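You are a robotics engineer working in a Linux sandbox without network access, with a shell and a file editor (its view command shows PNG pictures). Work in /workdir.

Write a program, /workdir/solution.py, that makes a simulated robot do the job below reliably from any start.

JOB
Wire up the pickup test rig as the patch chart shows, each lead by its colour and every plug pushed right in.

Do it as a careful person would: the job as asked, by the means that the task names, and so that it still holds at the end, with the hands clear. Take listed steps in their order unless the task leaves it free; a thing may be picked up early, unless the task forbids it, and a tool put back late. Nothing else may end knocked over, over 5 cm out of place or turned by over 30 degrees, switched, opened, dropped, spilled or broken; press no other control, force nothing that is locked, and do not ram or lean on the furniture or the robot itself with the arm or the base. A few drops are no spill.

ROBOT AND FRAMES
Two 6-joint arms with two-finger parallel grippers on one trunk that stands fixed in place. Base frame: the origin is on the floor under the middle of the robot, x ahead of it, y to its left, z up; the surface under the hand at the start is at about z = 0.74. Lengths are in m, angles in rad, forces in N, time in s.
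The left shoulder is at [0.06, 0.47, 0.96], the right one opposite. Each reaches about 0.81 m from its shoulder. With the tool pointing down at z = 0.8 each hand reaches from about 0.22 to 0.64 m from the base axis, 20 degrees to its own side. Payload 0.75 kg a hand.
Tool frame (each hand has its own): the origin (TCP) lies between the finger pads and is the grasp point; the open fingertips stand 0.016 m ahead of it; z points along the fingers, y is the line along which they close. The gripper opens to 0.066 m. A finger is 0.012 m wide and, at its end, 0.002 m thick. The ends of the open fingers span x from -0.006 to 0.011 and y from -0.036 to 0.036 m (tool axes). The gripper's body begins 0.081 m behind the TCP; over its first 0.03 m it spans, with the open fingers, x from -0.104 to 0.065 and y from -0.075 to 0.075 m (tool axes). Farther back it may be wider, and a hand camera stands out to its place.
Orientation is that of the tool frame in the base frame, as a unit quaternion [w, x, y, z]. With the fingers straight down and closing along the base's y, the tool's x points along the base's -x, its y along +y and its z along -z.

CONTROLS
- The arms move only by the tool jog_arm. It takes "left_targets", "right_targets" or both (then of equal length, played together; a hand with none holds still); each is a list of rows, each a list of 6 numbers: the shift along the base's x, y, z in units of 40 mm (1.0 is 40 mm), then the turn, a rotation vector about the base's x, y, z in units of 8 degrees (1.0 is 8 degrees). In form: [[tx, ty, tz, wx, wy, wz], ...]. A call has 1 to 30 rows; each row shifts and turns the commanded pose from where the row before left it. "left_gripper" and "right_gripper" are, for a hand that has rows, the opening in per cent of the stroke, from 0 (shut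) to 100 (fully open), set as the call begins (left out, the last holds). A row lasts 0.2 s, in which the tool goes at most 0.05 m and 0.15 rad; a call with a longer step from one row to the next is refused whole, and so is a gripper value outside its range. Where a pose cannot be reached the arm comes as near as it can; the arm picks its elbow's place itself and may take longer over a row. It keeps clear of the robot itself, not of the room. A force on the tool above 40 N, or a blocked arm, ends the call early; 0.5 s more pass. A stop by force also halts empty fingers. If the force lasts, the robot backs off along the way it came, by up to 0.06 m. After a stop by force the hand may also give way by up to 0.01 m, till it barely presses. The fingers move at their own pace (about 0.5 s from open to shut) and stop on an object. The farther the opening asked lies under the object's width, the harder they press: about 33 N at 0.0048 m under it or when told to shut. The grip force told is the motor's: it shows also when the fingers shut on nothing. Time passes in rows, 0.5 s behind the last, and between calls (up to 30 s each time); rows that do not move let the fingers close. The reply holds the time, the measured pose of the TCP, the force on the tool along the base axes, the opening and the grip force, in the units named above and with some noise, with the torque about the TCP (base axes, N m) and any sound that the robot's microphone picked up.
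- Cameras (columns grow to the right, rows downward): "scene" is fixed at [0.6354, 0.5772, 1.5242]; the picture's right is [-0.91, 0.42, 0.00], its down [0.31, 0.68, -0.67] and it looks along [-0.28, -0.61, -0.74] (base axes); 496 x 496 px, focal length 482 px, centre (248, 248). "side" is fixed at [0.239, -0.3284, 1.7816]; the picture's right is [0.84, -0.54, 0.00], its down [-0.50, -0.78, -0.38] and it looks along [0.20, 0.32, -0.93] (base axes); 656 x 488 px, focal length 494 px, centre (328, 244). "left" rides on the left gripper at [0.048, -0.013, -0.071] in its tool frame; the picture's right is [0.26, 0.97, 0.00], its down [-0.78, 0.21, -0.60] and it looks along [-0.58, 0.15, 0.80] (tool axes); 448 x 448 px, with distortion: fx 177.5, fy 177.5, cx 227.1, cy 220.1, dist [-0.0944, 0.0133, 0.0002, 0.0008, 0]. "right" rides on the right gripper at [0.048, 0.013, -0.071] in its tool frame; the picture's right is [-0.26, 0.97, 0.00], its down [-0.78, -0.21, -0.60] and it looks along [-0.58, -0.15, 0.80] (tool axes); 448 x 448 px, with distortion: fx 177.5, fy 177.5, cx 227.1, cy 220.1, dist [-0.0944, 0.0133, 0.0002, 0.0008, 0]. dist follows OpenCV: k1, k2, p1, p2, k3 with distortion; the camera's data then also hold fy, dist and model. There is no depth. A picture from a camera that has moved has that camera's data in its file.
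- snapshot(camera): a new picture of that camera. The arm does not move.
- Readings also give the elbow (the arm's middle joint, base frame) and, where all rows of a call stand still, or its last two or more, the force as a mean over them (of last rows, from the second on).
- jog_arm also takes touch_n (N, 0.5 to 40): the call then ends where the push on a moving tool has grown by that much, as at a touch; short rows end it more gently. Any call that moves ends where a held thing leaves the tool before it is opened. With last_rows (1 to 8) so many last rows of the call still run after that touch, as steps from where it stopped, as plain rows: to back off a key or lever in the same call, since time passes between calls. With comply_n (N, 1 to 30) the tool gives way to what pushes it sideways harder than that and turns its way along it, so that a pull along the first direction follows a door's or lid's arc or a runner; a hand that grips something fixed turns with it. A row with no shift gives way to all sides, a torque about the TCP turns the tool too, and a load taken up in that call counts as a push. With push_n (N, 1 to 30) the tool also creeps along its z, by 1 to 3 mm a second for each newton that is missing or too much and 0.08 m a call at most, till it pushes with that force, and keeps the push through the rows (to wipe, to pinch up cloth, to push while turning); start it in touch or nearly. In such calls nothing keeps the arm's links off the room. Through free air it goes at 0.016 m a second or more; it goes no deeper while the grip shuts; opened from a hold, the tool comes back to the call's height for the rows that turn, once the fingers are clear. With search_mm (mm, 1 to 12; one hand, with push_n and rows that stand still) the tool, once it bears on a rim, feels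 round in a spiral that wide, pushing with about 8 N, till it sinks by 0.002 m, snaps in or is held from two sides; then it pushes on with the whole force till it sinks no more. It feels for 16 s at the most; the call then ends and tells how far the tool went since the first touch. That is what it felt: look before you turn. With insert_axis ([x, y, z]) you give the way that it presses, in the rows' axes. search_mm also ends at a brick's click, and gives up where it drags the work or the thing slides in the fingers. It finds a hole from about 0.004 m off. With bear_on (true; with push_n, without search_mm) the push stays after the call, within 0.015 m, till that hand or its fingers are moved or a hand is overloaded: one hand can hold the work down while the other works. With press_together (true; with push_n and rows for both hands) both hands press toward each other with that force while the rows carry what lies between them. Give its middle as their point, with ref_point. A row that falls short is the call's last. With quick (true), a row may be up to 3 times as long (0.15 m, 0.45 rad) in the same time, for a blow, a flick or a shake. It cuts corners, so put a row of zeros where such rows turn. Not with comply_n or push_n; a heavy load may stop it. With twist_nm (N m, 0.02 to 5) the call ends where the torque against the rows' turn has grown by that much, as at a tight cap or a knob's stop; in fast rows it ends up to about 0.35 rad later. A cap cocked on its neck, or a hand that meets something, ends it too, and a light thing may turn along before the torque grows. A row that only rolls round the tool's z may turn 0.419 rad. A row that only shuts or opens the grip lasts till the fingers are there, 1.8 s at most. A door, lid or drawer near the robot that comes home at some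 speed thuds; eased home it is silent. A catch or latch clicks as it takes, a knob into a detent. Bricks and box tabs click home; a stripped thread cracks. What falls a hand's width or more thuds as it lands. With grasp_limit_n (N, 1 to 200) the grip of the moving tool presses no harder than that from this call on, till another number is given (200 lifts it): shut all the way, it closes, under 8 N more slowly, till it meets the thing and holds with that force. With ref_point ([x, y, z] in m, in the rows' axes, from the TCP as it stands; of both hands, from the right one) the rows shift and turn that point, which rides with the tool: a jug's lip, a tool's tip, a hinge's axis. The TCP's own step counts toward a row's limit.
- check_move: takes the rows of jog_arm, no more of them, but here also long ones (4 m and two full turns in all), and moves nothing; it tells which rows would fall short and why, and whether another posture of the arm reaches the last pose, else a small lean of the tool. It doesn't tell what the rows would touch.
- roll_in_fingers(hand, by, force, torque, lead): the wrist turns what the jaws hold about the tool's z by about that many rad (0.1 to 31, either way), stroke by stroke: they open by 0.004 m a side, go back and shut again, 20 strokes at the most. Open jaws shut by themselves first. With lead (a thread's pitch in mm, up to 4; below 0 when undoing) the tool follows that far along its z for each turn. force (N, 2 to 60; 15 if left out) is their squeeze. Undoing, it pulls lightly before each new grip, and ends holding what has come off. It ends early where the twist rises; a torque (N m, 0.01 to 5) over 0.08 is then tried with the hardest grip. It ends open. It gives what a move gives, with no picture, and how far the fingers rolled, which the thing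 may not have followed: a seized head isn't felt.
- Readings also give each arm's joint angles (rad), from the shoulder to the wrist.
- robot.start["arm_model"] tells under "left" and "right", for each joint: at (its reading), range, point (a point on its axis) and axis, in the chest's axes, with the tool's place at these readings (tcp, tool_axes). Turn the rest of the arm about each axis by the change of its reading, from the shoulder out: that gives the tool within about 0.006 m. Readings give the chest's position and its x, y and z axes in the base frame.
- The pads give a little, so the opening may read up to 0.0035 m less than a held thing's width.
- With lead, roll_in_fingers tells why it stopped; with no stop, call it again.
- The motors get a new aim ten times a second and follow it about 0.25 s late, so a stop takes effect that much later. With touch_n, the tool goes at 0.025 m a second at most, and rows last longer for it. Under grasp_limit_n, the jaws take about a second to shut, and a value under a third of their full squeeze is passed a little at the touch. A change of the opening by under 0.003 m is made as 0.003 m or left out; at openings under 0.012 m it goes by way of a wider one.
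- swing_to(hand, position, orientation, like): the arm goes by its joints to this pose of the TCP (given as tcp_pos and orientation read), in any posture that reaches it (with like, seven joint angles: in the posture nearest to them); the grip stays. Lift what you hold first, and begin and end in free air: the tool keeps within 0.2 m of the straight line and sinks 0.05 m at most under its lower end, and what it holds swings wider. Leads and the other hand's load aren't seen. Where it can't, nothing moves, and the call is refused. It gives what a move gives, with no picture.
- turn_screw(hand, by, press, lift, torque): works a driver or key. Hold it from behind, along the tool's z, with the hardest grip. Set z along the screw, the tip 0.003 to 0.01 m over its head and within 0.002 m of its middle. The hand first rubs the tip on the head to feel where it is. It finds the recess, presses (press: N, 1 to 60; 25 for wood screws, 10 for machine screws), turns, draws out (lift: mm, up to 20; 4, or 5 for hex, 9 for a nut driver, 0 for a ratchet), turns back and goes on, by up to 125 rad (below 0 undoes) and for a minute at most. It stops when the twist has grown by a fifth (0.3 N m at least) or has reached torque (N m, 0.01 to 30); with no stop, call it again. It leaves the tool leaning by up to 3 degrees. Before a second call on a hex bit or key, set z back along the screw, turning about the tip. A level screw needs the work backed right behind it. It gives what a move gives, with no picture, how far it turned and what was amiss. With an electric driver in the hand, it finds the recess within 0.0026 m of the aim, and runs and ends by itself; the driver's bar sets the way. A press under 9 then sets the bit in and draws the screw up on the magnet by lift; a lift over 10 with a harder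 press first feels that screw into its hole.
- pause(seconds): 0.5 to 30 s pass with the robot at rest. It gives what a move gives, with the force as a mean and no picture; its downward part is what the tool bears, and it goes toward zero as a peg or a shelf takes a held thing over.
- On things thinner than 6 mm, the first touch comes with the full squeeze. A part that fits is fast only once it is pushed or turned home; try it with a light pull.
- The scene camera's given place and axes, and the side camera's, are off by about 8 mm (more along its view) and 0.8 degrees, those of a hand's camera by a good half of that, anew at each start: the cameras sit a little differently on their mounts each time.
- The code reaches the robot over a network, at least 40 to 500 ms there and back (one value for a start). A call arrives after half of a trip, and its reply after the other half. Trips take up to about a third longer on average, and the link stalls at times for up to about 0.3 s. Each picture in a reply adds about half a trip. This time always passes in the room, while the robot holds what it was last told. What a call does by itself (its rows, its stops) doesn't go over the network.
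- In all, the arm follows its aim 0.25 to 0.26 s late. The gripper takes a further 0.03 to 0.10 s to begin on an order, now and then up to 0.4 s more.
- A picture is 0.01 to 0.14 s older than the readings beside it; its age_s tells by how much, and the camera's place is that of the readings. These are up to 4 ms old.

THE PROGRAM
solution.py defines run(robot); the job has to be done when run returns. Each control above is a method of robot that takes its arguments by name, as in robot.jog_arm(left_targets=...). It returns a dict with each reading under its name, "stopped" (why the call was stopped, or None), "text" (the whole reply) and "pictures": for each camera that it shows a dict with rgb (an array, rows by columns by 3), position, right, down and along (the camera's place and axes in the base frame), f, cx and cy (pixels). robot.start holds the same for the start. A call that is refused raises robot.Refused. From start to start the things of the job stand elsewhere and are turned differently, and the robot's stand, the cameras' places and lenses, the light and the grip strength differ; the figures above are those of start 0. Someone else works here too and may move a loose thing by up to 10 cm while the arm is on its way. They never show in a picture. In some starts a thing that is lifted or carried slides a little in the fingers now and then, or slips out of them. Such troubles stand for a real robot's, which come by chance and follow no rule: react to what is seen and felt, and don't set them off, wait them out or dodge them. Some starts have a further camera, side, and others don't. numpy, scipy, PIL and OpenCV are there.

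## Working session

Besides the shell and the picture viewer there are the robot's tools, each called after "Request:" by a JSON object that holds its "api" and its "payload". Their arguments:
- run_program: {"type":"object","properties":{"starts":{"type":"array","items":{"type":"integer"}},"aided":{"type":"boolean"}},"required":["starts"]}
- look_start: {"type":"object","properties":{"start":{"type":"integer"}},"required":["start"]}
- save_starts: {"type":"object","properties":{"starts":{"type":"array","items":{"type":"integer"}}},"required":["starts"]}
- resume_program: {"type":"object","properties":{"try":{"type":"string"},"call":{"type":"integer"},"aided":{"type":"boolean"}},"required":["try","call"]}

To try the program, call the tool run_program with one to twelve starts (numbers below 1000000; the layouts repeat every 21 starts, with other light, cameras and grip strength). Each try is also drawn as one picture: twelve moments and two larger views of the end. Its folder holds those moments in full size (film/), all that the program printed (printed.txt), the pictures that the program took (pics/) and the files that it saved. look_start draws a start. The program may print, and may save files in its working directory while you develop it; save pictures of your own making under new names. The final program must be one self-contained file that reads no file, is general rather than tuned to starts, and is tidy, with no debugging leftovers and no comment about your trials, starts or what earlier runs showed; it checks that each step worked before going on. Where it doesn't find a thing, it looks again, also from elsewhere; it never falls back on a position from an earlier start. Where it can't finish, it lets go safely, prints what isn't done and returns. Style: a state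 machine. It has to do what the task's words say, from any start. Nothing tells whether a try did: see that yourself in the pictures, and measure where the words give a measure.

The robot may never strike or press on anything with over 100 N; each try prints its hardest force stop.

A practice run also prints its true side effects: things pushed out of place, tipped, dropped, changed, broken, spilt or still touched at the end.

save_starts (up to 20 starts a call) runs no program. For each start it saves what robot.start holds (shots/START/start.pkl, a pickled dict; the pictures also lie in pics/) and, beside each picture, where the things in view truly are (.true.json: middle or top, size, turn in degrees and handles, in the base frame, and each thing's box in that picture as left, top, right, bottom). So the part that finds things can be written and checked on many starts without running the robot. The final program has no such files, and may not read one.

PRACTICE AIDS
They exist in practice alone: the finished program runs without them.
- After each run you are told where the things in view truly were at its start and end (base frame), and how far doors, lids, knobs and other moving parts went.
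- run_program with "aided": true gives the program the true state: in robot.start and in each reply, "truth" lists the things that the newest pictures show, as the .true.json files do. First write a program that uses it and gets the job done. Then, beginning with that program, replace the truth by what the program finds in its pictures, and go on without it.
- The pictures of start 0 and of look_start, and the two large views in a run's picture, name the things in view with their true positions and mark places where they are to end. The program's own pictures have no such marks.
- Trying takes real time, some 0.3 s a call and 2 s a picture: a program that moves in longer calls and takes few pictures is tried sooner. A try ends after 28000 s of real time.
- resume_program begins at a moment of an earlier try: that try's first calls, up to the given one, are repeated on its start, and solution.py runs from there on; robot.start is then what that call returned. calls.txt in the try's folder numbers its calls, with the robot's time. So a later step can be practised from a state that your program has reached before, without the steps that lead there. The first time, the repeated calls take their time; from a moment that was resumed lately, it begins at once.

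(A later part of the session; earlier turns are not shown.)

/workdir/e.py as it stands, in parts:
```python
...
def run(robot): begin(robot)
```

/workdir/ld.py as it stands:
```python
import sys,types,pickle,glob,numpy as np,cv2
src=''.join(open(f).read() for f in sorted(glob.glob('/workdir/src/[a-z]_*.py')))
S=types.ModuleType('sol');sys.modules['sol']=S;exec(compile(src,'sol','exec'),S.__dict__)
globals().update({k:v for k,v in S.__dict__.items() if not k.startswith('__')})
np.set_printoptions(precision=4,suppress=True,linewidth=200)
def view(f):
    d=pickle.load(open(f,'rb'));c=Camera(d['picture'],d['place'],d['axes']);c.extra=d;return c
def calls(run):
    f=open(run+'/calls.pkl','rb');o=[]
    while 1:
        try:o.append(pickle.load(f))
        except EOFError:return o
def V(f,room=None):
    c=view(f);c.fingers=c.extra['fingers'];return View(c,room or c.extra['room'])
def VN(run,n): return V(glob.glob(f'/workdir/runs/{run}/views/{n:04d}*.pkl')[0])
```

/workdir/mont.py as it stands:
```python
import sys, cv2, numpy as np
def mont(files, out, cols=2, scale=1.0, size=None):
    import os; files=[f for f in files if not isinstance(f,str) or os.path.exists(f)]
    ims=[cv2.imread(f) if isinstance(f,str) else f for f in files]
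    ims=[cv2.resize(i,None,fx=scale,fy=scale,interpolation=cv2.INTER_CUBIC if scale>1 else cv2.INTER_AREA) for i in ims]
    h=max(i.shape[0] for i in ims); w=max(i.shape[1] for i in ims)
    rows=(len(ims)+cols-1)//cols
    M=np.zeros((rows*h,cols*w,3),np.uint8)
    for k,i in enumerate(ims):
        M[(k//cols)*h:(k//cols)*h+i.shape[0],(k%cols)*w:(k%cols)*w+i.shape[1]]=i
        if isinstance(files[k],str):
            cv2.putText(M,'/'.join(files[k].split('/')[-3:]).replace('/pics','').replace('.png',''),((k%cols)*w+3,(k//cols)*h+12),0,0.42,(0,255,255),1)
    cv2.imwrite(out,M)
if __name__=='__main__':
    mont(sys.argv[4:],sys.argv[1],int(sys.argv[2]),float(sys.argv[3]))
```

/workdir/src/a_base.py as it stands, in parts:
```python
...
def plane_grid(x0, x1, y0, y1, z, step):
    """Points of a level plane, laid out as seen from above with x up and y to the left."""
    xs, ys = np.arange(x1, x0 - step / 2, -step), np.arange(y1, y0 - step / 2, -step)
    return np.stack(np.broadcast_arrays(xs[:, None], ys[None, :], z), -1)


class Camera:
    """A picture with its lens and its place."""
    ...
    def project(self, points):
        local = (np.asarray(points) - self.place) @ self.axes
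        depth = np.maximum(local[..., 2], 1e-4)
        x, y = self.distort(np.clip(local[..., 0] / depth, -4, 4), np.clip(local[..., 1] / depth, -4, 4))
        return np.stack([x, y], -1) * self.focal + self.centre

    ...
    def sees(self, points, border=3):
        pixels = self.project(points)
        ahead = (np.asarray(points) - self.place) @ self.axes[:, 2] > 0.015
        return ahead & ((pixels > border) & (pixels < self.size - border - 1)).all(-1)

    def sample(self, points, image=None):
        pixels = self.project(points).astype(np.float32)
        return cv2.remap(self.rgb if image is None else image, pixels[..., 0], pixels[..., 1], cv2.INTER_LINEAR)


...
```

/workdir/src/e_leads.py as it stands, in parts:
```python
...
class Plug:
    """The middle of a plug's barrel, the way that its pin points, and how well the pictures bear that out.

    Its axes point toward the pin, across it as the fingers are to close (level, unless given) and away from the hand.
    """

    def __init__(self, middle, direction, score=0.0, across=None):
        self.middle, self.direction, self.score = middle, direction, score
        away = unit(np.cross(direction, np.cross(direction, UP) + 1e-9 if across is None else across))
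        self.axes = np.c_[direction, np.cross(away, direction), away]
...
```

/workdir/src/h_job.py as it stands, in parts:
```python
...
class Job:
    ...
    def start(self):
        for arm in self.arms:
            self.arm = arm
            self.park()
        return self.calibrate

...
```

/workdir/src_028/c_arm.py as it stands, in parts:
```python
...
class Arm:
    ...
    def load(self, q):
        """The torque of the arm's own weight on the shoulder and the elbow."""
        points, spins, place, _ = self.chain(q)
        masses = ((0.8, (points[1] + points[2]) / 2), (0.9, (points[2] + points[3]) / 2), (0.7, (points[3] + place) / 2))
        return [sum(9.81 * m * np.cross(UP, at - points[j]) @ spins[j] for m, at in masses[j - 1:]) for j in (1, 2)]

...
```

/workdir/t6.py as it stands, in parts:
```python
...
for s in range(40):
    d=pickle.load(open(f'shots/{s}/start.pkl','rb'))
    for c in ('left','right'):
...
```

```bash
cd /workdir; awk -F'[][]' '$2>=68 && $2<=102' runs/029_start1/log.txt | grep -v '== ' | cut -c1-150 | sed -E 's/ +/ /g'; echo; awk -F'[][]' '$2>=395 && $2<=471' runs/029_start8/log.txt | grep -v '== ' | cut -c1-150| sed -E 's/ +/ /g'; python - <<'EOF'
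from ld import *
for c in calls('runs/029_start1')[88:104]: print(c[0],c[1],c[3].get('heard'),c[3]['stopped'],c[3].get('left_gripper_width'),c[3].get('left_grasp_force'))
EOF
```

```text
[72] peck [0. 0. 0.] 5 miss [0.2 0.1 0.6] at [ 1.5 -0.1 -2. ] toppled 0.0
[73] push 4 0 0.2 0 at [ 1.4 -0.2 -3. ] rot [-0.4 -0.2 0.2] [-0. -1. 5.] False 
[74] push 5 1 0.3 0 at [ 1. 0.4 -3.9] rot [-0.6 0.1 0. ] [-4. 5. 7.] False 
[75] push 7 1 0.6 1 at [-0.4 0.3 -7.6] rot [-0.2 0.1 -0. ] [-6. 4. 8.] False 
[75] PINERR left [0.5 0.2 0. ] drift -1.9 learnt [0. 0. 0.] pecks 1
[76] push 9 1 1.0 0 at [-0.6 0.4 -8.4] rot [-0.6 0.1 0.1] [-5. 2. 11.] False 
[77] push 17 1 2.4 0 at [-0.9 0.5 -9.5] rot [-0.6 0.2 0.5] [-8. 1. 18.] False 
[78] push 19 3 3.4 2 at [ -0.8 0.2 -10.6] rot [-1. 0.6 0.4] [-8. -1. 19.] False 
[79] push 20 3 3.6 3 at [ -1.2 0.4 -11.4] rot [-0.6 0.3 0.5] [-5. -2. 18.] False 
[80] push 22 3 4.2 4 at [ -1.4 0. -12.3] rot [-0.3 0. 0.4] [-8. -4. 21.] False 
[81] push 24 3 4.6 4 at [ -1.7 0.1 -13.1] rot [-0.6 0.3 0.5] [-9. -3. 21.] False 
[82] STUCK NECK attempt 1
[85] standing 0.86 depth 12.4 [ 2.4 0.6 -0. ]
[88] standing 0.86 depth 12.3 [2.3 0.6 0. ]
[91] REGRIP left 0 0.011
[92] push 9 1 0.5 0 at [ 0.1 -0.4 -12.1] rot [-0.6 -0. 0.2] [-7. 6. 12.] False 
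[93] push 17 1 0.9 0 at [ -0.4 0.4 -12.3] rot [-1.1 0.4 0.6] [-1. 2. 17.] False 
[94] push 19 3 1.4 2 at [ -1.3 0. -12.8] rot [-0.7 0.4 0.5] [-4. 4. 21.] False 
[95] push 20 3 2.4 3 at [ -1. 0.1 -13.2] rot [-0.7 0.4 0.7] [-6. 2. 22.] False 
[96] push 22 3 3.0 4 at [ -1.7 0.1 -13.4] rot [-0.7 0.1 0.5] [-3. -2. 20.] False 
[97] push 24 3 4.5 4 at [ -1.4 -0.4 -13.8] rot [-0.5 0.2 0.6] [-9. 0. 25.] True 
[98] SEATED NECK attempt 1
[101] standing 0.86 depth 12.8 [ 2.9 -0.2 -0. ]

[396] peck [0.6 1.5 0. ] 8 miss [0.1 0.4 0.8] at [1.6 1.2 0.1] toppled 0.2
[397] push 4 0 0.2 0 at [1.2 1.2 0. ] rot [-0.2 -0.4 -0.3] [-7. -8. 8.] False 
[401] peck [-0.6 -1.5 0. ] 11 miss [-0.3 -0.4 -1.5] at [-1.2 -0.6 -0.2] toppled 0.2
[402] push 4 0 0.2 0 at [-1.1 0.1 -1.3] rot [ 0. -0.4 -0.3] [-0. -1. 6.] False 
[403] push 5 1 0.2 0 at [-1.6 -0. -4.1] rot [ 0. 0.2 -0.4] [ 9. 10. -2.] False 
[404] push 7 1 0.5 1 at [-2.5 -0.1 -7.5] rot [ 0.2 0.4 -0.2] [5. 8. 2.] False 
[404] PINERR right [-1.9 -0.4 0. ] drift -1.6 learnt [ 1. -0.2 -0. ] pecks 5
[405] push 9 1 0.8 0 at [-2.6 0.1 -8.2] rot [ 0.3 0.1 -0.5] [6. 9. 5.] False 
[406] push 17 1 1.8 0 at [-2.6 -0.4 -8.6] rot [ 1.2 0.4 -0.9] [12. 14. 8.] False 
[407] push 19 3 2.3 2 at [-3. -0.4 -9.4] rot [ 0.7 0.5 -1.1] [ 9. 14. 10.] False 
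[408] push 20 3 3.1 3 at [ -2.9 -0.1 -11.7] rot [ 0.6 0.6 -1.1] [ 8. 16. 10.] False 
[409] push 22 3 3.8 4 at [ -2.6 -0.1 -13.4] rot [ 0.3 0.1 -0.9] [ 6. 16. 13.] False 
[410] push 24 3 4.0 4 at [ -3.4 -0.2 -14.7] rot [ 0.5 0.3 -1.2] [ 8. 19. 12.] False 
[411] STUCK SWITCH OUT attempt 1
[414] standing 0.94 depth 9.3 [-0.7 0.2 0. ]
[417] standing 0.94 depth 9.7 [-0.2 0. -0. ]
[421] REGRIP right 22 0.0107
[422] push 9 1 0.5 0 at [ 3.3 -0.2 -9.9] rot [ 1. 0.4 -0.8] [13. 14. 0.] False 
[423] push 17 1 0.8 0 at [ 2.1 -0.5 -10.2] rot [ 1.5 0.8 -1.4] [18. 17. 6.] False 
[424] push 19 3 1.9 2 at [ 1.8 -0.2 -10.5] rot [ 0.6 0.4 -1.5] [13. 16. 8.] False 
[425] push 20 3 2.7 3 at [ 1.7 -0.2 -11. ] rot [ 0.7 0.3 -1.4] [13. 18. 10.] False 
[426] push 22 3 3.7 4 at [ 2. -0.3 -11.7] rot [ 0.6 0.4 -1.6] [10. 19. 11.] False 
[427] push 24 3 4.2 4 at [ 1.7 -0.6 -12.5] rot [ 0.7 0.2 -1.9] [12. 21. 11.] False 
[428] STUCK SWITCH OUT attempt 1
[431] standing 0.93 depth 9.9 [-0. 0.2 -0. ]
[434] standing 0.93 depth 9.6 [-0.4 0.2 -0. ]
[439] REGRIP right 22 0.011
[440] push 9 1 0.5 0 at [ 0.7 0.3 -9.4] rot [ 1.2 0.2 -0.8] [ 8. 11. 4.] False 
[441] push 17 1 0.9 0 at [ 0. -0.3 -9.5] rot [ 1.5 0.8 -1.3] [15. 16. 8.] False 
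[442] push 19 3 1.6 2 at [ -0.4 0.1 -10.1] rot [ 0.8 0.7 -1.2] [12. 14. 10.] False 
[443] push 20 3 2.3 3 at [ -0.6 0.2 -10.4] rot [ 0.6 0. -0.8] [10. 14. 8.] False 
[444] push 22 3 3.2 4 at [ -0.6 -0. -11. ] rot [ 0.7 0.2 -1.2] [11. 19. 11.] False 
[445] push 24 3 4.2 4 at [ -0.1 -0.1 -10.9] rot [ 1.2 0.5 -1.3] [ 7. 18. 14.] False 
[446] STUCK SWITCH OUT attempt 2
[449] standing 0.94 depth 9.4 [-0.6 0.1 0. ]
[452] standing 0.94 depth 9.7 [-0.3 0.1 -0. ]
[456] REGRIP right 22 0.0107
[457] push 9 1 0.5 0 at [ 2.4 -0.3 -9.9] rot [ 1.1 0.2 -0.7] [11. 14. 2.] False 
[458] push 17 1 1.0 0 at [ 2.2 -0.6 -10.5] rot [ 1.2 0.9 -1.4] [17. 16. 6.] False 
[459] push 19 3 1.3 2 at [ 0.8 -0.5 -10.6] rot [ 1. 0.4 -1.3] [18. 19. 8.] False 
[460] push 20 3 2.7 3 at [ 1.2 -0.2 -11.1] rot [ 0.7 0.4 -1.1] [10. 18. 9.] False 
[461] push 22 3 3.3 4 at [ 0.7 -0.2 -11.5] rot [ 0.8 0.3 -1.3] [17. 24. 7.] False 
[462] push 24 3 4.5 4 at [ 1. -0.2 -12.2] rot [ 0.8 0.4 -2. ] [ 4. 17. 14.] False 
[463] STUCK SWITCH OUT attempt 3
[466] standing 0.93 depth 9.4 [-0.6 0.1 0. ]
[469] standing 0.94 depth 9.8 [-0.2 0.2 -0. ]
[471] REAL TIME LIMIT
89 jog_arm None None 0.0247 0.0
90 jog_arm None None 0.0247 0.0
91 jog_arm None None 0.011 33.1
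92 jog_arm None None 0.011 32.5
93 jog_arm None None 0.011 33.7
94 jog_arm None None 0.011 33.9
95 jog_arm None None 0.011 32.8
96 jog_arm None None 0.011 33.0
97 jog_arm snap None 0.0106 33.6
98 jog_arm None None 0.0106 32.7
99 jog_arm None None 0.0209 0.2
100 jog_arm None None 0.0209 0.0
101 snapshot None None None None
102 snapshot None None None None
103 jog_arm None None 0.0657 0.1
104 snapshot None None None None
```

```bash
cd /workdir; ls runs/029_start1/ runs/029_start8/views | tail -32 | tr '\n' ' '; python mont.py /tmp/m.png 4 0.75 runs/029_start1/views/0066_red_hover.png runs/029_start1/views/0101_red_standing.png runs/029_start8/views/0417_green_standing.png $(ls runs/029_start8/views/*scene_hover.png | tail -1)
```

```text
0363_scene.png 0365_green_wide.pkl 0365_green_wide.png 0367_green_side.pkl 0367_green_side.png 0369_green_before.pkl 0369_green_before.png 0374_green_shut.pkl 0374_green_shut.png 0380_green_hover.pkl 0380_green_hover.png 0381_scene_hover.png 0414_green_standing.pkl 0414_green_standing.png 0415_scene.png 0417_green_standing.pkl 0417_green_standing.png 0431_green_standing.pkl 0431_green_standing.png 0432_scene.png 0434_green_standing.pkl 0434_green_standing.png 0449_green_standing.pkl 0449_green_standing.png 0450_scene.png 0452_green_standing.pkl 0452_green_standing.png 0466_green_standing.pkl 0466_green_standing.png 0467_scene.png 0469_green_standing.pkl 0469_green_standing.png 
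```

```bash
cd /workdir; ls runs/029_start1/ ; ls runs/029_start1/views | head -24 | grep png | tr '\n' ' '; python mont.py /tmp/m.png 4 0.8 $(ls runs/029_start1/views/*red_hover.png | head -1) runs/029_start1/views/0101_red_standing.png runs/029_start8/views/0417_green_standing.png runs/029_start8/views/0381_scene_hover.png
```

```text
calls.pkl
calls.txt
ck
film
film.png
log.txt
pics
printed.txt
solution.py
views
0037_None_chart.png 0039_None_survey.png 0041_None_survey.png 0044_None_survey.png 0046_None_survey.png 0048_red_wide.png 0050_red_side.png 0052_red_before.png 0059_red_shut.png 0065_red_hover.png 0066_scene_hover.png 0085_red_standing.png 0086_scene.png 
```

View /tmp/m.png

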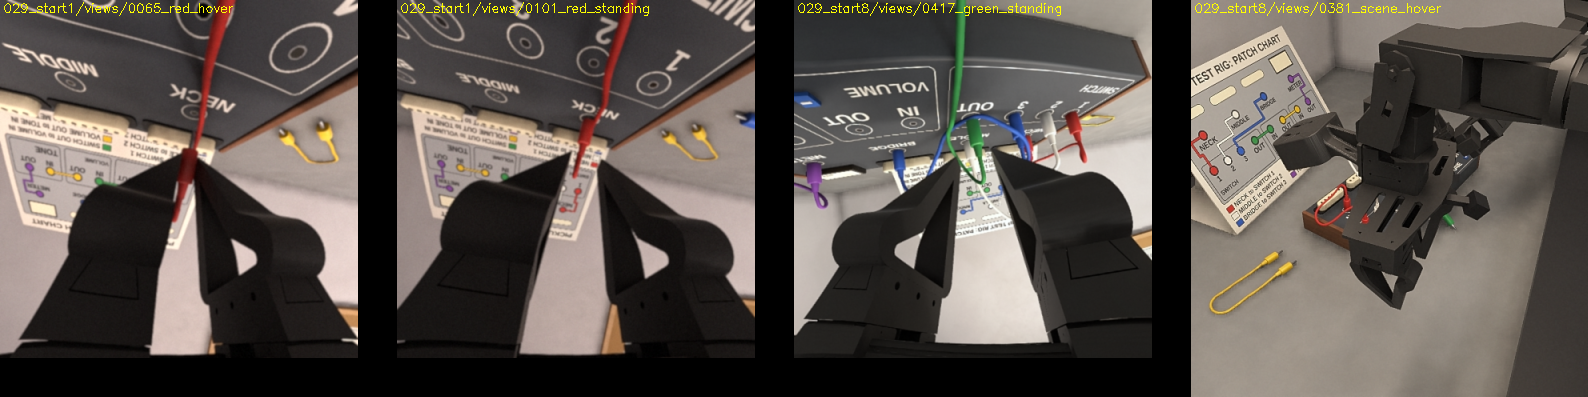

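```bash
cd /workdir; cat > zoom.py <<'EOF'
import sys,cv2,numpy as np
# zoom.py out x0 y0 x1 y1 scale files  (rotated by 180)
out=sys.argv[1];x0,y0,x1,y1,s=map(int,sys.argv[2:7]);ims=[]
for f in sys.argv[7:]:
    a=cv2.imread(f)
    if a is None: print('missing',f);continue
    a=a[y0:y1,x0:x1]
    if 'scene' not in f:a=a[::-1,::-1]
    a=cv2.resize(a,None,fx=s,fy=s,interpolation=cv2.INTER_CUBIC);a=(255*(a/255.)**0.7).astype(np.uint8)
    cv2.putText(a,f.split('_start')[-1].replace('/views/',' ')[:22],(2,12),0,0.45,(0,255,255),1);ims.append(a)
cv2.imwrite(out,np.hstack(ims))
EOF
python zoom.py /tmp/m.png 190 100 280 290 3 runs/029_start1/views/0065_red_hover.png runs/029_start1/views/0085_red_standing.png runs/029_start1/views/0101_red_standing.png runs/029_start8/views/0417_green_standing.png; cat runs/029_start1/printed.txt | tail -5 | cut -c1-600; ls runs/029_start1/film runs/029_start1/pics | head -40 | tr '\n' ' '
```

```text
runs/029_start1/film: 00_0s.png 01_62s.png 02_102s.png 03_162s.png 04_219s.png 05_333s.png 06_453s.png 07_585s.png 08_656s.png 09_731s.png 10_858s.png 11_997s.png  runs/029_start1/pics: 000_left.json 000_left.png 000_right.json 000_right.png 000_scene.json 000_scene.png 000_side.json 000_side.png 005_left.json 005_left.png 007_left.json 007_left.png 009_left.json 009_left.png 012_left.json 012_left.png 014_left.json 014_left.png 017_left.json 017_left.png 020_left.json 020_left.png 022_left.json 022_left.png 026_right.json 
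```

View /tmp/m.png

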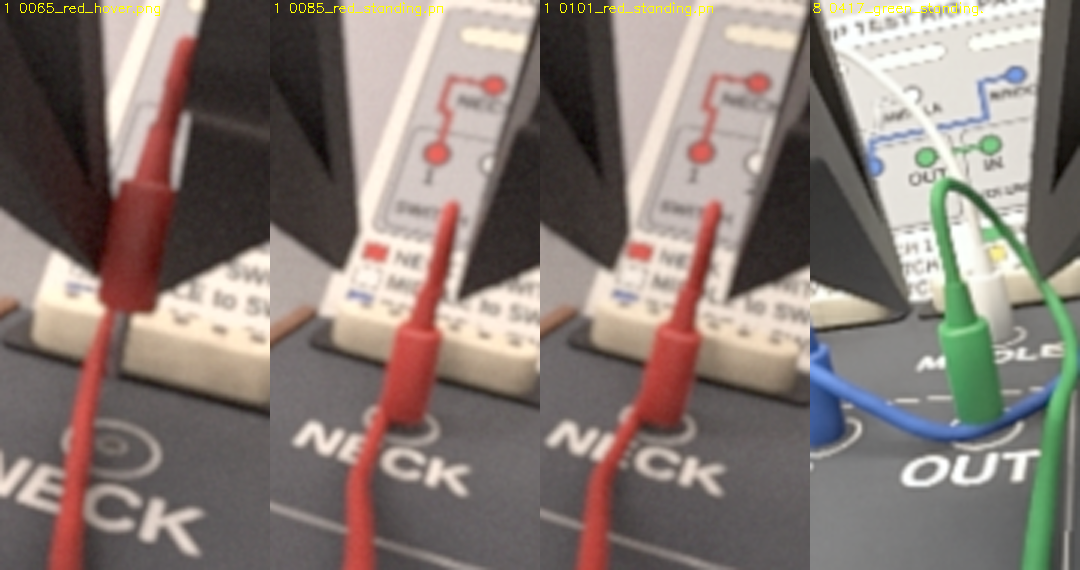

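```bash
cd /workdir; cat > rigview.py <<'EOF'
# rigview.py out cols scale run:call ...  scene crop round the rig
import sys,glob,json,cv2,numpy as np
from ld import *
def rigcrop(run,n,s,half=62):
    fs=[f for f in sorted(glob.glob(f'runs/{run}/views/*scene*.png')) if int(f.split('/')[-1][:4])>=n] or sorted(glob.glob(f'runs/{run}/views/*scene*.png'))[-1:]
    f=fs[0];j=json.load(open(f'runs/{run}/pics/000_scene.json'));a=cv2.imread(f)
    room=pickle.load(open(sorted(glob.glob(f'runs/{run}/views/*.pkl'))[-1],'rb'))['room']
    j['rgb']=a;c=Camera(j);x,y=c.project(room.origin+(-0.03,0,0.03)).astype(int)
    a=cv2.getRectSubPix(a,(2*half+30,2*half+30),(int(x),int(y)));a=cv2.resize(a,None,fx=s,fy=s,interpolation=cv2.INTER_CUBIC);a=(255*(a/255.)**0.7).astype(np.uint8)
    cv2.putText(a,run[9:]+' '+f.split('/')[-1][:-4],(2,12),0,0.45,(0,255,255),1);return a
if __name__=='__main__':
    cols=int(sys.argv[2]);ims=[rigcrop(x.split(':')[0],int(x.split(':')[1]),float(sys.argv[3])) for x in sys.argv[4:]]
    ims+=[ims[0]*0]*(-len(ims)%cols);cv2.imwrite(sys.argv[1],np.vstack([np.hstack(ims[i:i+cols]) for i in range(0,len(ims),cols)]))
EOF
cat runs/029_start0/pics/000_scene.json | head -c 400; echo; python - <<'EOF'
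import glob,cv2,numpy as np
fs=[]
for s,n in ((0,383),(2,322),(4,381),(8,360),(11,366),(13,364)):
    f=[f for f in sorted(glob.glob(f'/workdir/runs/029_start{s}/views/*.png')) if int(f.split('/')[-1][:4])>n and 'green_hover' in f][0];fs.append(f)
print(' '.join(fs))
open('/tmp/fs','w').write(' '.join(fs))
EOF
python zoom.py /tmp/m.png 140 70 310 260 2 $(cat /tmp/fs); python -c "
import cv2,numpy as np
a=cv2.imread('/tmp/m.png');w=a.shape[1]//2;cv2.imwrite('/tmp/m.png',np.vstack([a[:,:w],a[:,w:]]))"
```

```text
{"position": [0.6354, 0.5772, 1.5242], "right": [-0.9082, 0.4186, 0.0], "down": [0.3119, 0.6766, -0.667], "along": [-0.2792, -0.6058, -0.745], "f": 482.4, "cx": 248.0, "cy": 248.0, "age_s": 0.136}
/workdir/runs/029_start0/views/0402_green_hover.png /workdir/runs/029_start2/views/0344_green_hover.png /workdir/runs/029_start4/views/0403_green_hover.png /workdir/runs/029_start8/views/0380_green_hover.png /workdir/runs/029_start11/views/0386_green_hover.png /workdir/runs/029_start13/views/0385_green_hover.png
```

View /tmp/m.png

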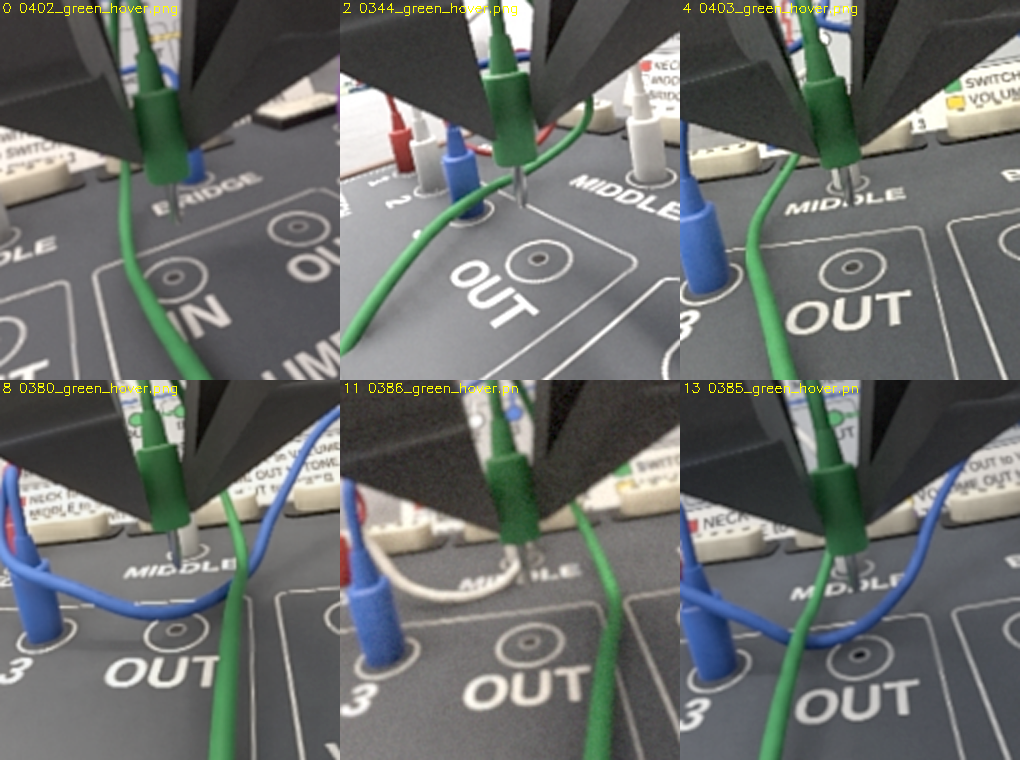

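```bash
cd /workdir; L(){ echo "### $1"; awk -F'[][]' -v a=$2 -v b=$3 '$2>=a && $2<=b' runs/029_start$1/log.txt | grep -v -E '== |\] push|places' | cut -c1-${4:-210} | sed -E 's/ +/ /g'; }; declare -f L > L.sh; L 4 472 482; L 2 405 560 260; L 0 462 480; L 1 305 345 120| head -22
```

```text
### 4
[472] standing 0.96 depth 13.8 [3.8 0.3 0. ]
[476] guesses ['<[136.8 272.3 -36. ] yaw -94 dip 0.0 s 0.94>', '<[175.5 268.8 -36. ] yaw -94 dip 0.0 s 0.93>']
[476] SETBACK yellow found no way to take the plug
[480] guesses ['<[136.7 272.1 -36. ] yaw -94 dip 0.0 s 0.94>', '<[175.4 268.7 -36. ] yaw -94 dip 0.0 s 0.93>']
[482] plugs ['<[175.8 268.5 -36.8] yaw -95 dip -1.0 s 0.93>', '<[136.6 272.1 -36.7] yaw -95 dip -0.4 s 0.94>'] ['<[175.9 268.5 -36.5] yaw -95 dip -0.3 s 0.93>', '<[136.7 272.1 -36.6] yaw -95 dip 0.2 s 0.94>']
[482] SETBACK yellow found no way to take the plug
### 2
[406] standing 0.96 depth 14.0 [4. 0.3 0. ]
[410] guesses ['<[175.8 259.7 -36. ] yaw -111 dip 0.0 s 0.95>', '<[213.1 245.5 -36. ] yaw -110 dip -0.0 s 0.93>']
[410] SETBACK yellow found no way to take the plug
[414] guesses ['<[175.5 259.7 -36. ] yaw -111 dip -0.0 s 0.95>', '<[212.6 245.3 -36. ] yaw -110 dip -0.0 s 0.94>']
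[416] plugs ['<[175.4 260.1 -35.5] yaw -111 dip -0.8 s 0.94>', '<[212.3 245.7 -35.7] yaw -111 dip -0.7 s 0.93>'] ['<[175.6 260. -35.7] yaw -111 dip 0.8 s 0.94>', '<[212.6 245.5 -35.7] yaw -111 dip 0.3 s 0.93>']
[416] sequels [('VOLUME OUT', np.float64(1.0), np.float64(1.0)), ('TONE IN', np.float64(0.5), np.float64(1.3))] TONE IN point [ 0. 0. 11.4]
[416] plan 6 6.52 <[175.6 260. -35.7] yaw -111 dip 0.8 s 0.94> left tilt 15 z [ 0.2142 -0.2782 -0.9363] rest <[-175. 150. -32.] yaw 85 dip -0.0 s 0.00>
[420] measure <[175.8 260.5 -36. ] yaw -113 dip -3.6 s 0.94> <[176.5 260.2 -36.8] yaw -111 dip 0.6 s 0.94> shift [-0.5 -0.4 1.3] base [np.float64(0.29)]
[424] width 0.0108 32.7 passes 1 miss [1.5 2.6 4.3]
[434] guesses ['<[-171.1 152.1 -36. ] yaw 84 dip 0.0 s 0.74>']
[436] plugs ['<[-173. 147.4 -22.3] yaw 74 dip 14.4 s 0.75>', '<[-177.4 140.1 -37.1] yaw 50 dip 6.5 s 0.62>'] ['<[-173. 147.3 -22.7] yaw 76 dip 11.0 s 0.75>']
[436] sequels [('VOLUME OUT', np.float64(1.2), np.float64(1.0)), ('TONE IN', np.float64(0.6), np.float64(1.3))] TONE IN point [ 3.7 0. 10.2]
[436] plan 62 5.43 <[-173. 147.3 -22.7] yaw 76 dip 11.0 s 0.75> right tilt 47 z [ 0.4925 0.6153 -0.6155] rest None
[443] measure <[-173.7 142.9 -29.5] yaw 79 dip 34.2 s 0.57> <[-174.6 142.9 -29.9] yaw 75 dip 31.9 s 0.57> shift [-3.2 -5.9 5.2] base [np.float64(0.74)]
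[443] SETBACK yellow the plug is not where it was
[447] guesses ['<[-177.9 140.4 -36. ] yaw 53 dip 0.0 s 0.63>']
[449] plugs ['<[-176.8 137.2 -32.5] yaw 42 dip -23.3 s 0.67>'] []
[451] guesses ['<[-179.8 136. -36. ] yaw 48 dip 0.0 s 0.66>']
[453] plugs ['<[-172.1 147.1 -24.5] yaw 73 dip 14.8 s 0.60>'] []
[455] guesses ['<[-181.6 132. -36. ] yaw -121 dip -0.0 s 0.71>']
[457] plugs ['<[-170.5 145.1 -28. ] yaw 72 dip 25.2 s 0.69>'] []
[460] guesses []
[463] guesses ['<[-200.2 113.9 -36. ] yaw 63 dip 0.0 s 0.75>', '<[-177. 124.6 -36. ] yaw 88 dip -0.0 s 0.72>', '<[-215.1 91.2 -36. ] yaw -127 dip -0.0 s 0.66>', '<[-222.5 77.3 -36. ] yaw -119 dip -0.0 s 0.63>']
[465] plugs ['<[-166. 148.9 -40. ] yaw 54 dip -24.2 s 0.45>'] []
[467] plugs ['<[-174. 146.5 -22.5] yaw 106 dip -12.0 s 0.37>', '<[-176. 137.7 -41. ] yaw 83 dip -29.7 s 0.72>'] ['<[-176.1 137.7 -41. ] yaw 80 dip -32.4 s 0.72>']
[467] SETBACK yellow found no way to take the plug
[471] guesses ['<[-172.5 148. -36. ] yaw 48 dip 0.0 s 0.67>']
[473] plugs ['<[-178.3 140.1 -36.1] yaw 53 dip 1.4 s 0.64>'] []
[475] guesses ['<[-179. 136.6 -36. ] yaw 48 dip 0.0 s 0.65>']
[477] plugs ['<[-177.3 139.4 -38.6] yaw 49 dip 7.2 s 0.65>', '<[-172.5 147. -24. ] yaw 80 dip 9.4 s 0.61>'] []
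[479] guesses ['<[-182.5 131.5 -36. ] yaw -118 dip -0.0 s 0.74>']
[481] plugs ['<[-178.2 140.3 -37.2] yaw 54 dip -2.5 s 0.68>'] []
[484] guesses []
[487] guesses ['<[-203. 110.8 -36. ] yaw 62 dip -0.0 s 0.84>', '<[-217.9 87.1 -36. ] yaw -125 dip -0.0 s 0.66>']
[489] plugs ['<[-166.8 147.7 -28.2] yaw 81 dip 5.9 s 0.38>', '<[-176.2 136.9 -43.5] yaw 80 dip -32.6 s 0.72>'] []
[491] plugs ['<[-148.2 145.1 -42.6] yaw 115 dip -27.3 s 0.41>', '<[-196.4 118.5 -34.9] yaw 56 dip -11.7 s 0.62>'] []
[494] guesses []
[497] guesses []
[500] guesses []
[502] guesses []
[505] guesses []
[507] guesses []
[509] guesses []
[510] SETBACK yellow stopped in row 6 (right hand): the force on the tool passed its limit at 40 N (the readings are from after the stop); the commanded pose is now the measured one
[514] guesses ['<[-183.1 135.3 -36. ] yaw 55 dip 0.0 s 0.62>']
[516] plugs ['<[-175.2 147.2 -22.2] yaw 56 dip 24.4 s 0.59>', '<[-181.1 138.4 -35.8] yaw 56 dip -2.9 s 0.63>'] []
[518] guesses ['<[-173.7 146.2 -36. ] yaw 52 dip 0.0 s 0.66>']
[520] plugs ['<[-176.7 138.4 -32.1] yaw 44 dip -21.3 s 0.68>'] []
[522] guesses ['<[-182. 134. -36.] yaw 62 dip -0.0 s 0.85>']
[524] plugs ['<[-181.7 136.1 -37.7] yaw 56 dip -3.8 s 0.76>'] ['<[-181.4 135.9 -37.1] yaw 54 dip -4.9 s 0.76>']
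[524] sequels [('VOLUME OUT', np.float64(1.2), np.float64(1.2)), ('TONE IN', np.float64(0.4), np.float64(1.2))] TONE IN point [ 0. 0. 12.3]
[524] plan 18 6.08 <[-181.4 135.9 -37.1] yaw 54 dip -4.9 s 0.76> right tilt 27 z [ 0.2038 0.487 -0.8493] rest None
[528] measure <[-178. 139.6 -37.1] yaw 52 dip 2.1 s 0.63> <[-178.5 140. -36. ] yaw 52 dip 0.3 s 0.63> shift [ 5.2 -0. -0.7] base [np.float64(0.74)]
[528] SETBACK yellow the plug is not where it was
[532] guesses ['<[-180. 138.4 -36. ] yaw 55 dip 0.0 s 0.63>']
[534] plugs ['<[-178.8 139.8 -35.2] yaw 56 dip -9.6 s 0.66>'] []
[536] guesses ['<[-180.3 135.3 -36. ] yaw 48 dip 0.0 s 0.65>']
[538] plugs ['<[-177.4 139.7 -38. ] yaw 50 dip 5.1 s 0.64>', '<[-172.4 147.2 -24.6] yaw 73 dip 15.8 s 0.60>'] []
[540] guesses ['<[-182.3 131.6 -36. ] yaw -118 dip -0.0 s 0.74>']
[542] plugs ['<[-174.3 145.6 -33.1] yaw 54 dip -24.0 s 0.66>'] []
[545] guesses []
[548] guesses ['<[-199.6 116.1 -36. ] yaw 64 dip 0.0 s 0.72>', '<[-212.1 96. -36. ] yaw 62 dip -0.0 s 0.65>']
[550] plugs ['<[-171.7 147.3 -24.5] yaw 82 dip 5.6 s 0.37>', '<[-176.9 138.2 -41.2] yaw 81 dip -35.3 s 0.71>'] []
[552] plugs ['<[-154. 144.8 -39.1] yaw 116 dip -28.7 s 0.39>', '<[-180.5 132.1 -41.4] yaw 100 dip -55.0 s 0.66>'] []
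[555] guesses []
[558] guesses []
[559] REAL TIME LIMIT
### 0
[462] standing 0.96 depth 14.0 [4. 0.1 0. ]
[466] guesses ['<[118.8 247.3 -36. ] yaw -91 dip -0.0 s 0.94>', '<[158.5 246.1 -36. ] yaw -91 dip -0.0 s 0.93>']
[466] sequels [('VOLUME OUT', np.float64(0.7), np.float64(0.9)), ('TONE IN', np.float64(0.4), np.float64(0.9))] TONE IN point [ 0. 0. 13.5]
[466] plan 14 4.67 <[118.8 247.3 -36. ] yaw -91 dip -0.0 s 0.94> left tilt 45 z [ 0.1095 -0.6986 -0.7071] rest <[-175. -90. -32.] yaw -85 dip -0.0 s 0.00>
[470] measure <[118.4 246.8 -35.7] yaw -92 dip -0.4 s 0.94> <[118.4 246.8 -35.4] yaw -92 dip -0.2 s 0.94> shift [ 0.5 0.4 -0.6] base [np.float64(0.75)]
[475] width 0.0108 32.8 passes 2 miss [-0. 0. 0.4]
[478] REAL TIME LIMIT
### 1
[307] standing 0.95 depth 13.9 [ 3.9 0.5 -0. ]
[310] guesses ['<[-129.8 69.5 -36. ] yaw -141 dip 0.0 s 0.91>']
[312] plugs ['<[-131.3 67.5 -25.5] yaw -143 dip 34.4 s 0.95>'] ['<[-131.3 67.5 -25.5] yaw -143 dip 33.5 s 0.95>']
[312] sequels [('BRIDGE', np.float64(0.0), 0)] BRIDGE point [2.6 0. 8.4]
[312] plan 1 2.03 <[-131.3 67.5 -25.5] yaw -143 dip 33.5 s 0.95> right tilt 32 z [ 0.023 0.0128 -0.9997] rest None
[317] measure <[-131.4 66.7 -27.9] yaw -143 dip 32.5 s 0.95> <[-131.5 66.7 -27.9] yaw -143 dip 33.4 s 0.95> shift 
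[322] width 0.0103 33.1 passes 2 miss [ 3.2 -0.9 0.9]
[323] inhand 0.93 [0.5 0.4 0. ] 0.0103
[324] way 0.23 yaw 0 [ 0.87 0.78 1.48 -1.42 0.79 2.02]
[326] hole [-0. 0.3 -0. ]
[326] inhand 0.94 [-0.5 0.7 0. ] 0.0103
[331] peck [0. 0. 0.] 3 miss [-0.1 -0.7 -0.3] at [-0.2 -0.2 -1.5] toppled 0.0
[335] peck [1.7 0. 0. ] 4 miss [0.9 0. 0.1] at [ 2.7 -0.9 -3. ] toppled -3.5
[342] peck [-1.7 -0. 0. ] 5 miss [ 0.7 0.5 -0.1] at [-0.8 -0.5 -1. ] toppled -7.4
[345] peck [0.6 1.5 0. ] 6 miss [-0.9 -0.1 1.1] at [ 1.9 2.2 -0.9] toppled -7.4
```

```bash
cd /workdir; . L.sh; awk -F'[][]' '$2>=328 && $2<=386' runs/029_start1/log.txt | grep -v '== '| cut -c1-120 | sed -E 's/ +/ /g; s/False//; s/rot.*\] \[/F[/' | head -24;  L 1 386 460 150 | grep -E 'plugs|plan|width'; python - <<'EOF'
from ld import *
for c in calls('runs/029_start2')[506:511]: print(c[0],c[1],c[3].get('right_tcp_pos'),c[3].get('right_orientation'),c[3].get('right_elbow'),c[3].get('right_force'),c[3].get('left_tcp_pos'),len(c[2].get('right_targets',[])))
r=VN('029_start2',509).room;print(r.origin,r.yaw,r.hard.boxes['chart'])
EOF
python zoom.py /tmp/m.png 140 70 310 260 2 runs/029_start1/views/0326_blue_hover.png runs/029_start2/views/0436_yellow_close.png runs/029_start2/views/0434_yellow_wide.png
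```

```text
[331] peck [0. 0. 0.] 3 miss [-0.1 -0.7 -0.3] at [-0.2 -0.2 -1.5] toppled 0.0
[332] push 4 0 0.2 0 at [-0.2 -0.4 -1.6] F[3. 3. 4.]  
[333] push 5 1 0.3 0 at [-2.1 -3.5 -0.9] F[2. 8. 1.]  
[335] peck [1.7 0. 0. ] 4 miss [0.9 0. 0.1] at [ 2.7 -0.9 -3. ] toppled -3.5
[336] push 4 0 0.2 0 at [ 3. -1. -3.3] F[3. 5. 4.]  
[337] push 5 1 0.2 0 at [ 2.7 -1.5 -3.7] F[10. 14. -4.]  
[338] push 7 1 0.3 1 at [ 2.5 -1.5 -4.2] F[10. 14. -1.]  
[339] push 8 1 0.5 1.5 at [ 2.2 -1.4 -4.6] F[ 7. 12. 1.]  
[340] push 9 1 0.7 2 at [ 0.6 -1.5 -4.6] F[ 9. 15. 1.]  
[342] peck [-1.7 -0. 0. ] 5 miss [ 0.7 0.5 -0.1] at [-0.8 -0.5 -1. ] toppled -7.4
[343] push 4 0 0.2 0 at [-0.9 -0.7 -1.1] F[4. 7. 6.]  
[345] peck [0.6 1.5 0. ] 6 miss [-0.9 -0.1 1.1] at [ 1.9 2.2 -0.9] toppled -7.4
[346] push 4 0 0.2 0 at [ 1.9 2.1 -0.9] F[1. 4. 6.]  
[348] peck [-0.6 -1.5 0. ] 7 miss [ 0.3 -0.8 -0.5] at [ 0.1 -0. -1.2] toppled -7.4
[349] push 4 0 0.2 0 at [ 0.2 -0.3 -1.2] F[2. 0. 5.]  
[351] peck [3.4 0. 0. ] 8 miss [0.5 0.4 0.4] at [ 2.9 -0.1 -1.9] toppled -7.4
[352] push 4 0 0.2 0 at [ 1.9 -1.1 -3.1] F[3. 3. 4.]  
[353] push 5 1 0.5 0 at [ 2. -1.5 -3.3] F[11. 16. -4.]  
[354] push 7 1 0.8 1 at [ 2. -1.1 -4.2] F[ 9. 14. -2.]  
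[355] push 8 1 1.0 1.5 at [ 1.9 -1.4 -4.8] F[10. 16. -2.]  
[356] push 9 1 1.3 2 at [ 2.2 -0.9 -5.4] F[ 5. 13. 3.]  
[359] peck [-3.4 -0. 0. ] 10 miss [-0.9 0.8 -0.5] at [-2.1 -0.3 -0.9] toppled -8.0
[360] push 4 0 0.2 0 at [-2. -0.2 -0.9] F[2. 2. 6.]  
[363] peck [-1.4 1.5 0. ] 12 miss [-0.4 0. 0.1] at [-1.2 1.4 -1. ] toppled -8.0
[394] plugs ['<[-136.4 -5.1 -36.2] yaw -163 dip 0.2 s 0.94>'] ['<[-136.5 -4.8 -35.6] yaw -163 dip -0.6 s 0.94>']
[394] plan 14 6.13 <[-136.5 -4.8 -35.6] yaw -163 dip -0.6 s 0.94> right tilt -15 z [ 0.2446 0.0482 -0.9684] rest <[-146.6 -53.2 -22.3] yaw -129 
[404] width 0.0106 32.2 passes 1 miss [-0.1 0.3 0. ]
[413] plugs ['<[-136.8 -47.6 -34.1] yaw -144 dip 7.9 s 0.95>'] ['<[-136.9 -47.5 -34. ] yaw -144 dip 6.9 s 0.95>']
[413] plan 17 8.07 <[-136.9 -47.5 -34. ] yaw -144 dip 6.9 s 0.95> right tilt -15 z [ 0.1955 0.4011 -0.8949] rest <[-146.6 -53.2 -22.3] yaw -129 d
[423] width 0.011 33.5 passes 2 miss [-0.9 0.1 1.1]
[432] plugs ['<[-134.7 -47.5 -35.9] yaw -145 dip 5.8 s 0.91>'] ['<[-134.8 -47.4 -35.8] yaw -144 dip 6.5 s 0.91>']
[432] plan 7 9.77 <[-134.8 -47.4 -35.8] yaw -144 dip 6.5 s 0.91> right tilt 15 z [-0.0051 -0.2937 -0.9559] rest <[-144.6 -20. -22.3] yaw -136 dip
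[441] width 0.011 32.6 passes 1 miss [0.3 0.9 1.5]
[450] plugs ['<[-143.6 -22.3 -34.4] yaw -144 dip 8.8 s 0.95>'] ['<[-143.7 -22.2 -34.3] yaw -145 dip 7.6 s 0.95>']
[450] plan 22 11.31 <[-143.7 -22.2 -34.3] yaw -145 dip 7.6 s 0.95> right tilt 15 z [-0.111 -0.0636 -0.9918] rest <[-140.2 43.3 -22.3] yaw -157 d
[457] width 0.0106 33.0 passes 2 miss [-0.5 1. -1.2]
507 snapshot None None None None None 0
508 jog_arm [0.5034, -0.5351, 0.9018] [-0.078, 0.27, 0.959, 0.032] [0.2509, -0.505, 1.196] [11.9, -2.1, -2.1] [0.3077, 0.4196, 1.0398] 8
509 snapshot None None None None None 0
510 jog_arm [0.6295, -0.5298, 0.8931] [0.026, 0.458, 0.881, 0.112] [0.3081, -0.513, 1.1341] [16.4, -1.9, -0.2] [0.3075, 0.4194, 1.0397] 6
511 jog_arm [0.628, -0.5299, 0.8914] [0.024, 0.457, 0.882, 0.111] [0.3081, -0.513, 1.1341] [15.2, -1.0, -1.2] [0.3074, 0.4194, 1.0396] 4
[ 0.5281 -0.0642  0.7815] 0.22257259244333055 (array([0.8296, 0.0257, 0.866 ]), array([[ 0.4879, -0.1576, -0.8586],
       [ 0.0756,  0.9875, -0.1383],
       [ 0.8696,  0.0026,  0.4937]]), array([0.155, 0.215, 0.025]))
```

View /tmp/m.png

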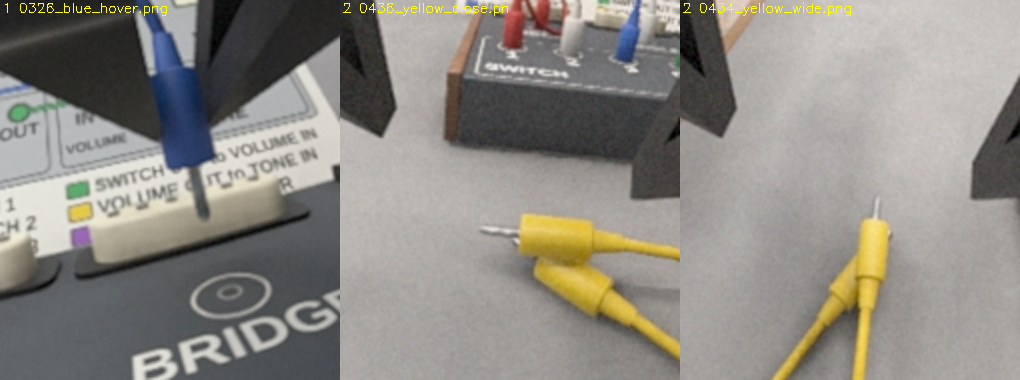

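```bash
cd /workdir; grep -E '^ *(509|510|511)\b' runs/029_start2/calls.txt | cut -c1-100; python - <<'EOF'
from ld import *
print(calls('runs/029_start2')[509][3]['text'][:600])
EOF
python mont.py /tmp/m.png 3 0.8 runs/029_start2/views/0509_yellow_wide.png runs/029_start2/pics/000_scene.png runs/029_start2/pics/000_side.png
```

```text
509 1018.8 s snapshot
510 1020.7 s jog_arm
511 1022.2 s jog_arm
clock: 1020.7
left_tcp_pos: [0.3075, 0.4194, 1.0397]
left_orientation: [0.017, 0.003, 1.0, -0.004]
left_force: [0.9, 0.0, 1.0]
left_ft_torque: [-0.05, 0.05, 0.01]
left_gripper_width: 0.066
left_grasp_force: 0.1
left_joint angles: [0.201, -0.372, 0.0, 2.016, 0.0, 1.464, 0.195]
left_elbow: [0.0082, 0.481, 1.2608]
right_tcp_pos: [0.6295, -0.5298, 0.8931]
right_orientation: [0.026, 0.458, 0.881, 0.112]
right_force: [16.4, -1.9, -0.2]
right_ft_torque: [0.01, -0.27, -0.09]
right_gripper_width: 0.066
right_grasp_force: 0.0
right_joint angles: [-0.173, 0.77, 0.0, 0.956, 0.204, 1.304, 0.742]
right_elbo
```

View /tmp/m.png

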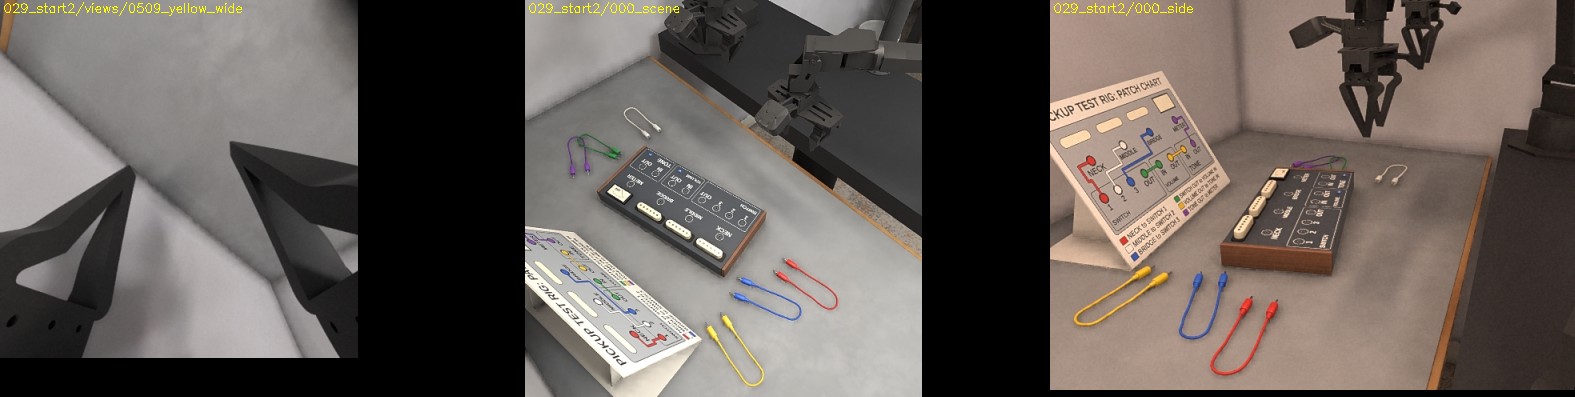

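```bash
cd /workdir; cat > /tmp/t.py <<'EOF'
from ld import *
g=plane_grid(0.1,1.1,-0.8,0.8,0.74,0.005);ims=[]
for s in (0,1,2,3,5,7,9,12,16,20):
    st=pickle.load(open(f'shots/{s}/start.pkl','rb'));out=None
    for name in ('scene','side'):
        if name not in st['pictures']:continue
        c=Camera(st['pictures'][name]);a=c.sample(g);m=c.sees(g)
        out=a*m[...,None] if out is None else np.where((out.sum(-1)==0)[...,None],a*m[...,None],out)
    out=np.ascontiguousarray(out[...,::-1])
    for y in (-0.6,0.6): out[::4,int((0.8-y)/0.005)]=(0,0,255)
    out[int((1.1-0.9)/0.005),::4]=(0,0,255)
    cv2.putText(out,str(s),(2,12),0,0.45,(0,255,255),1);ims.append(out)
cv2.imwrite('/tmp/m.png',np.vstack([np.hstack(ims[:5]),np.hstack(ims[5:])]))
EOF
python /tmp/t.py
```

```text
(no output)
```

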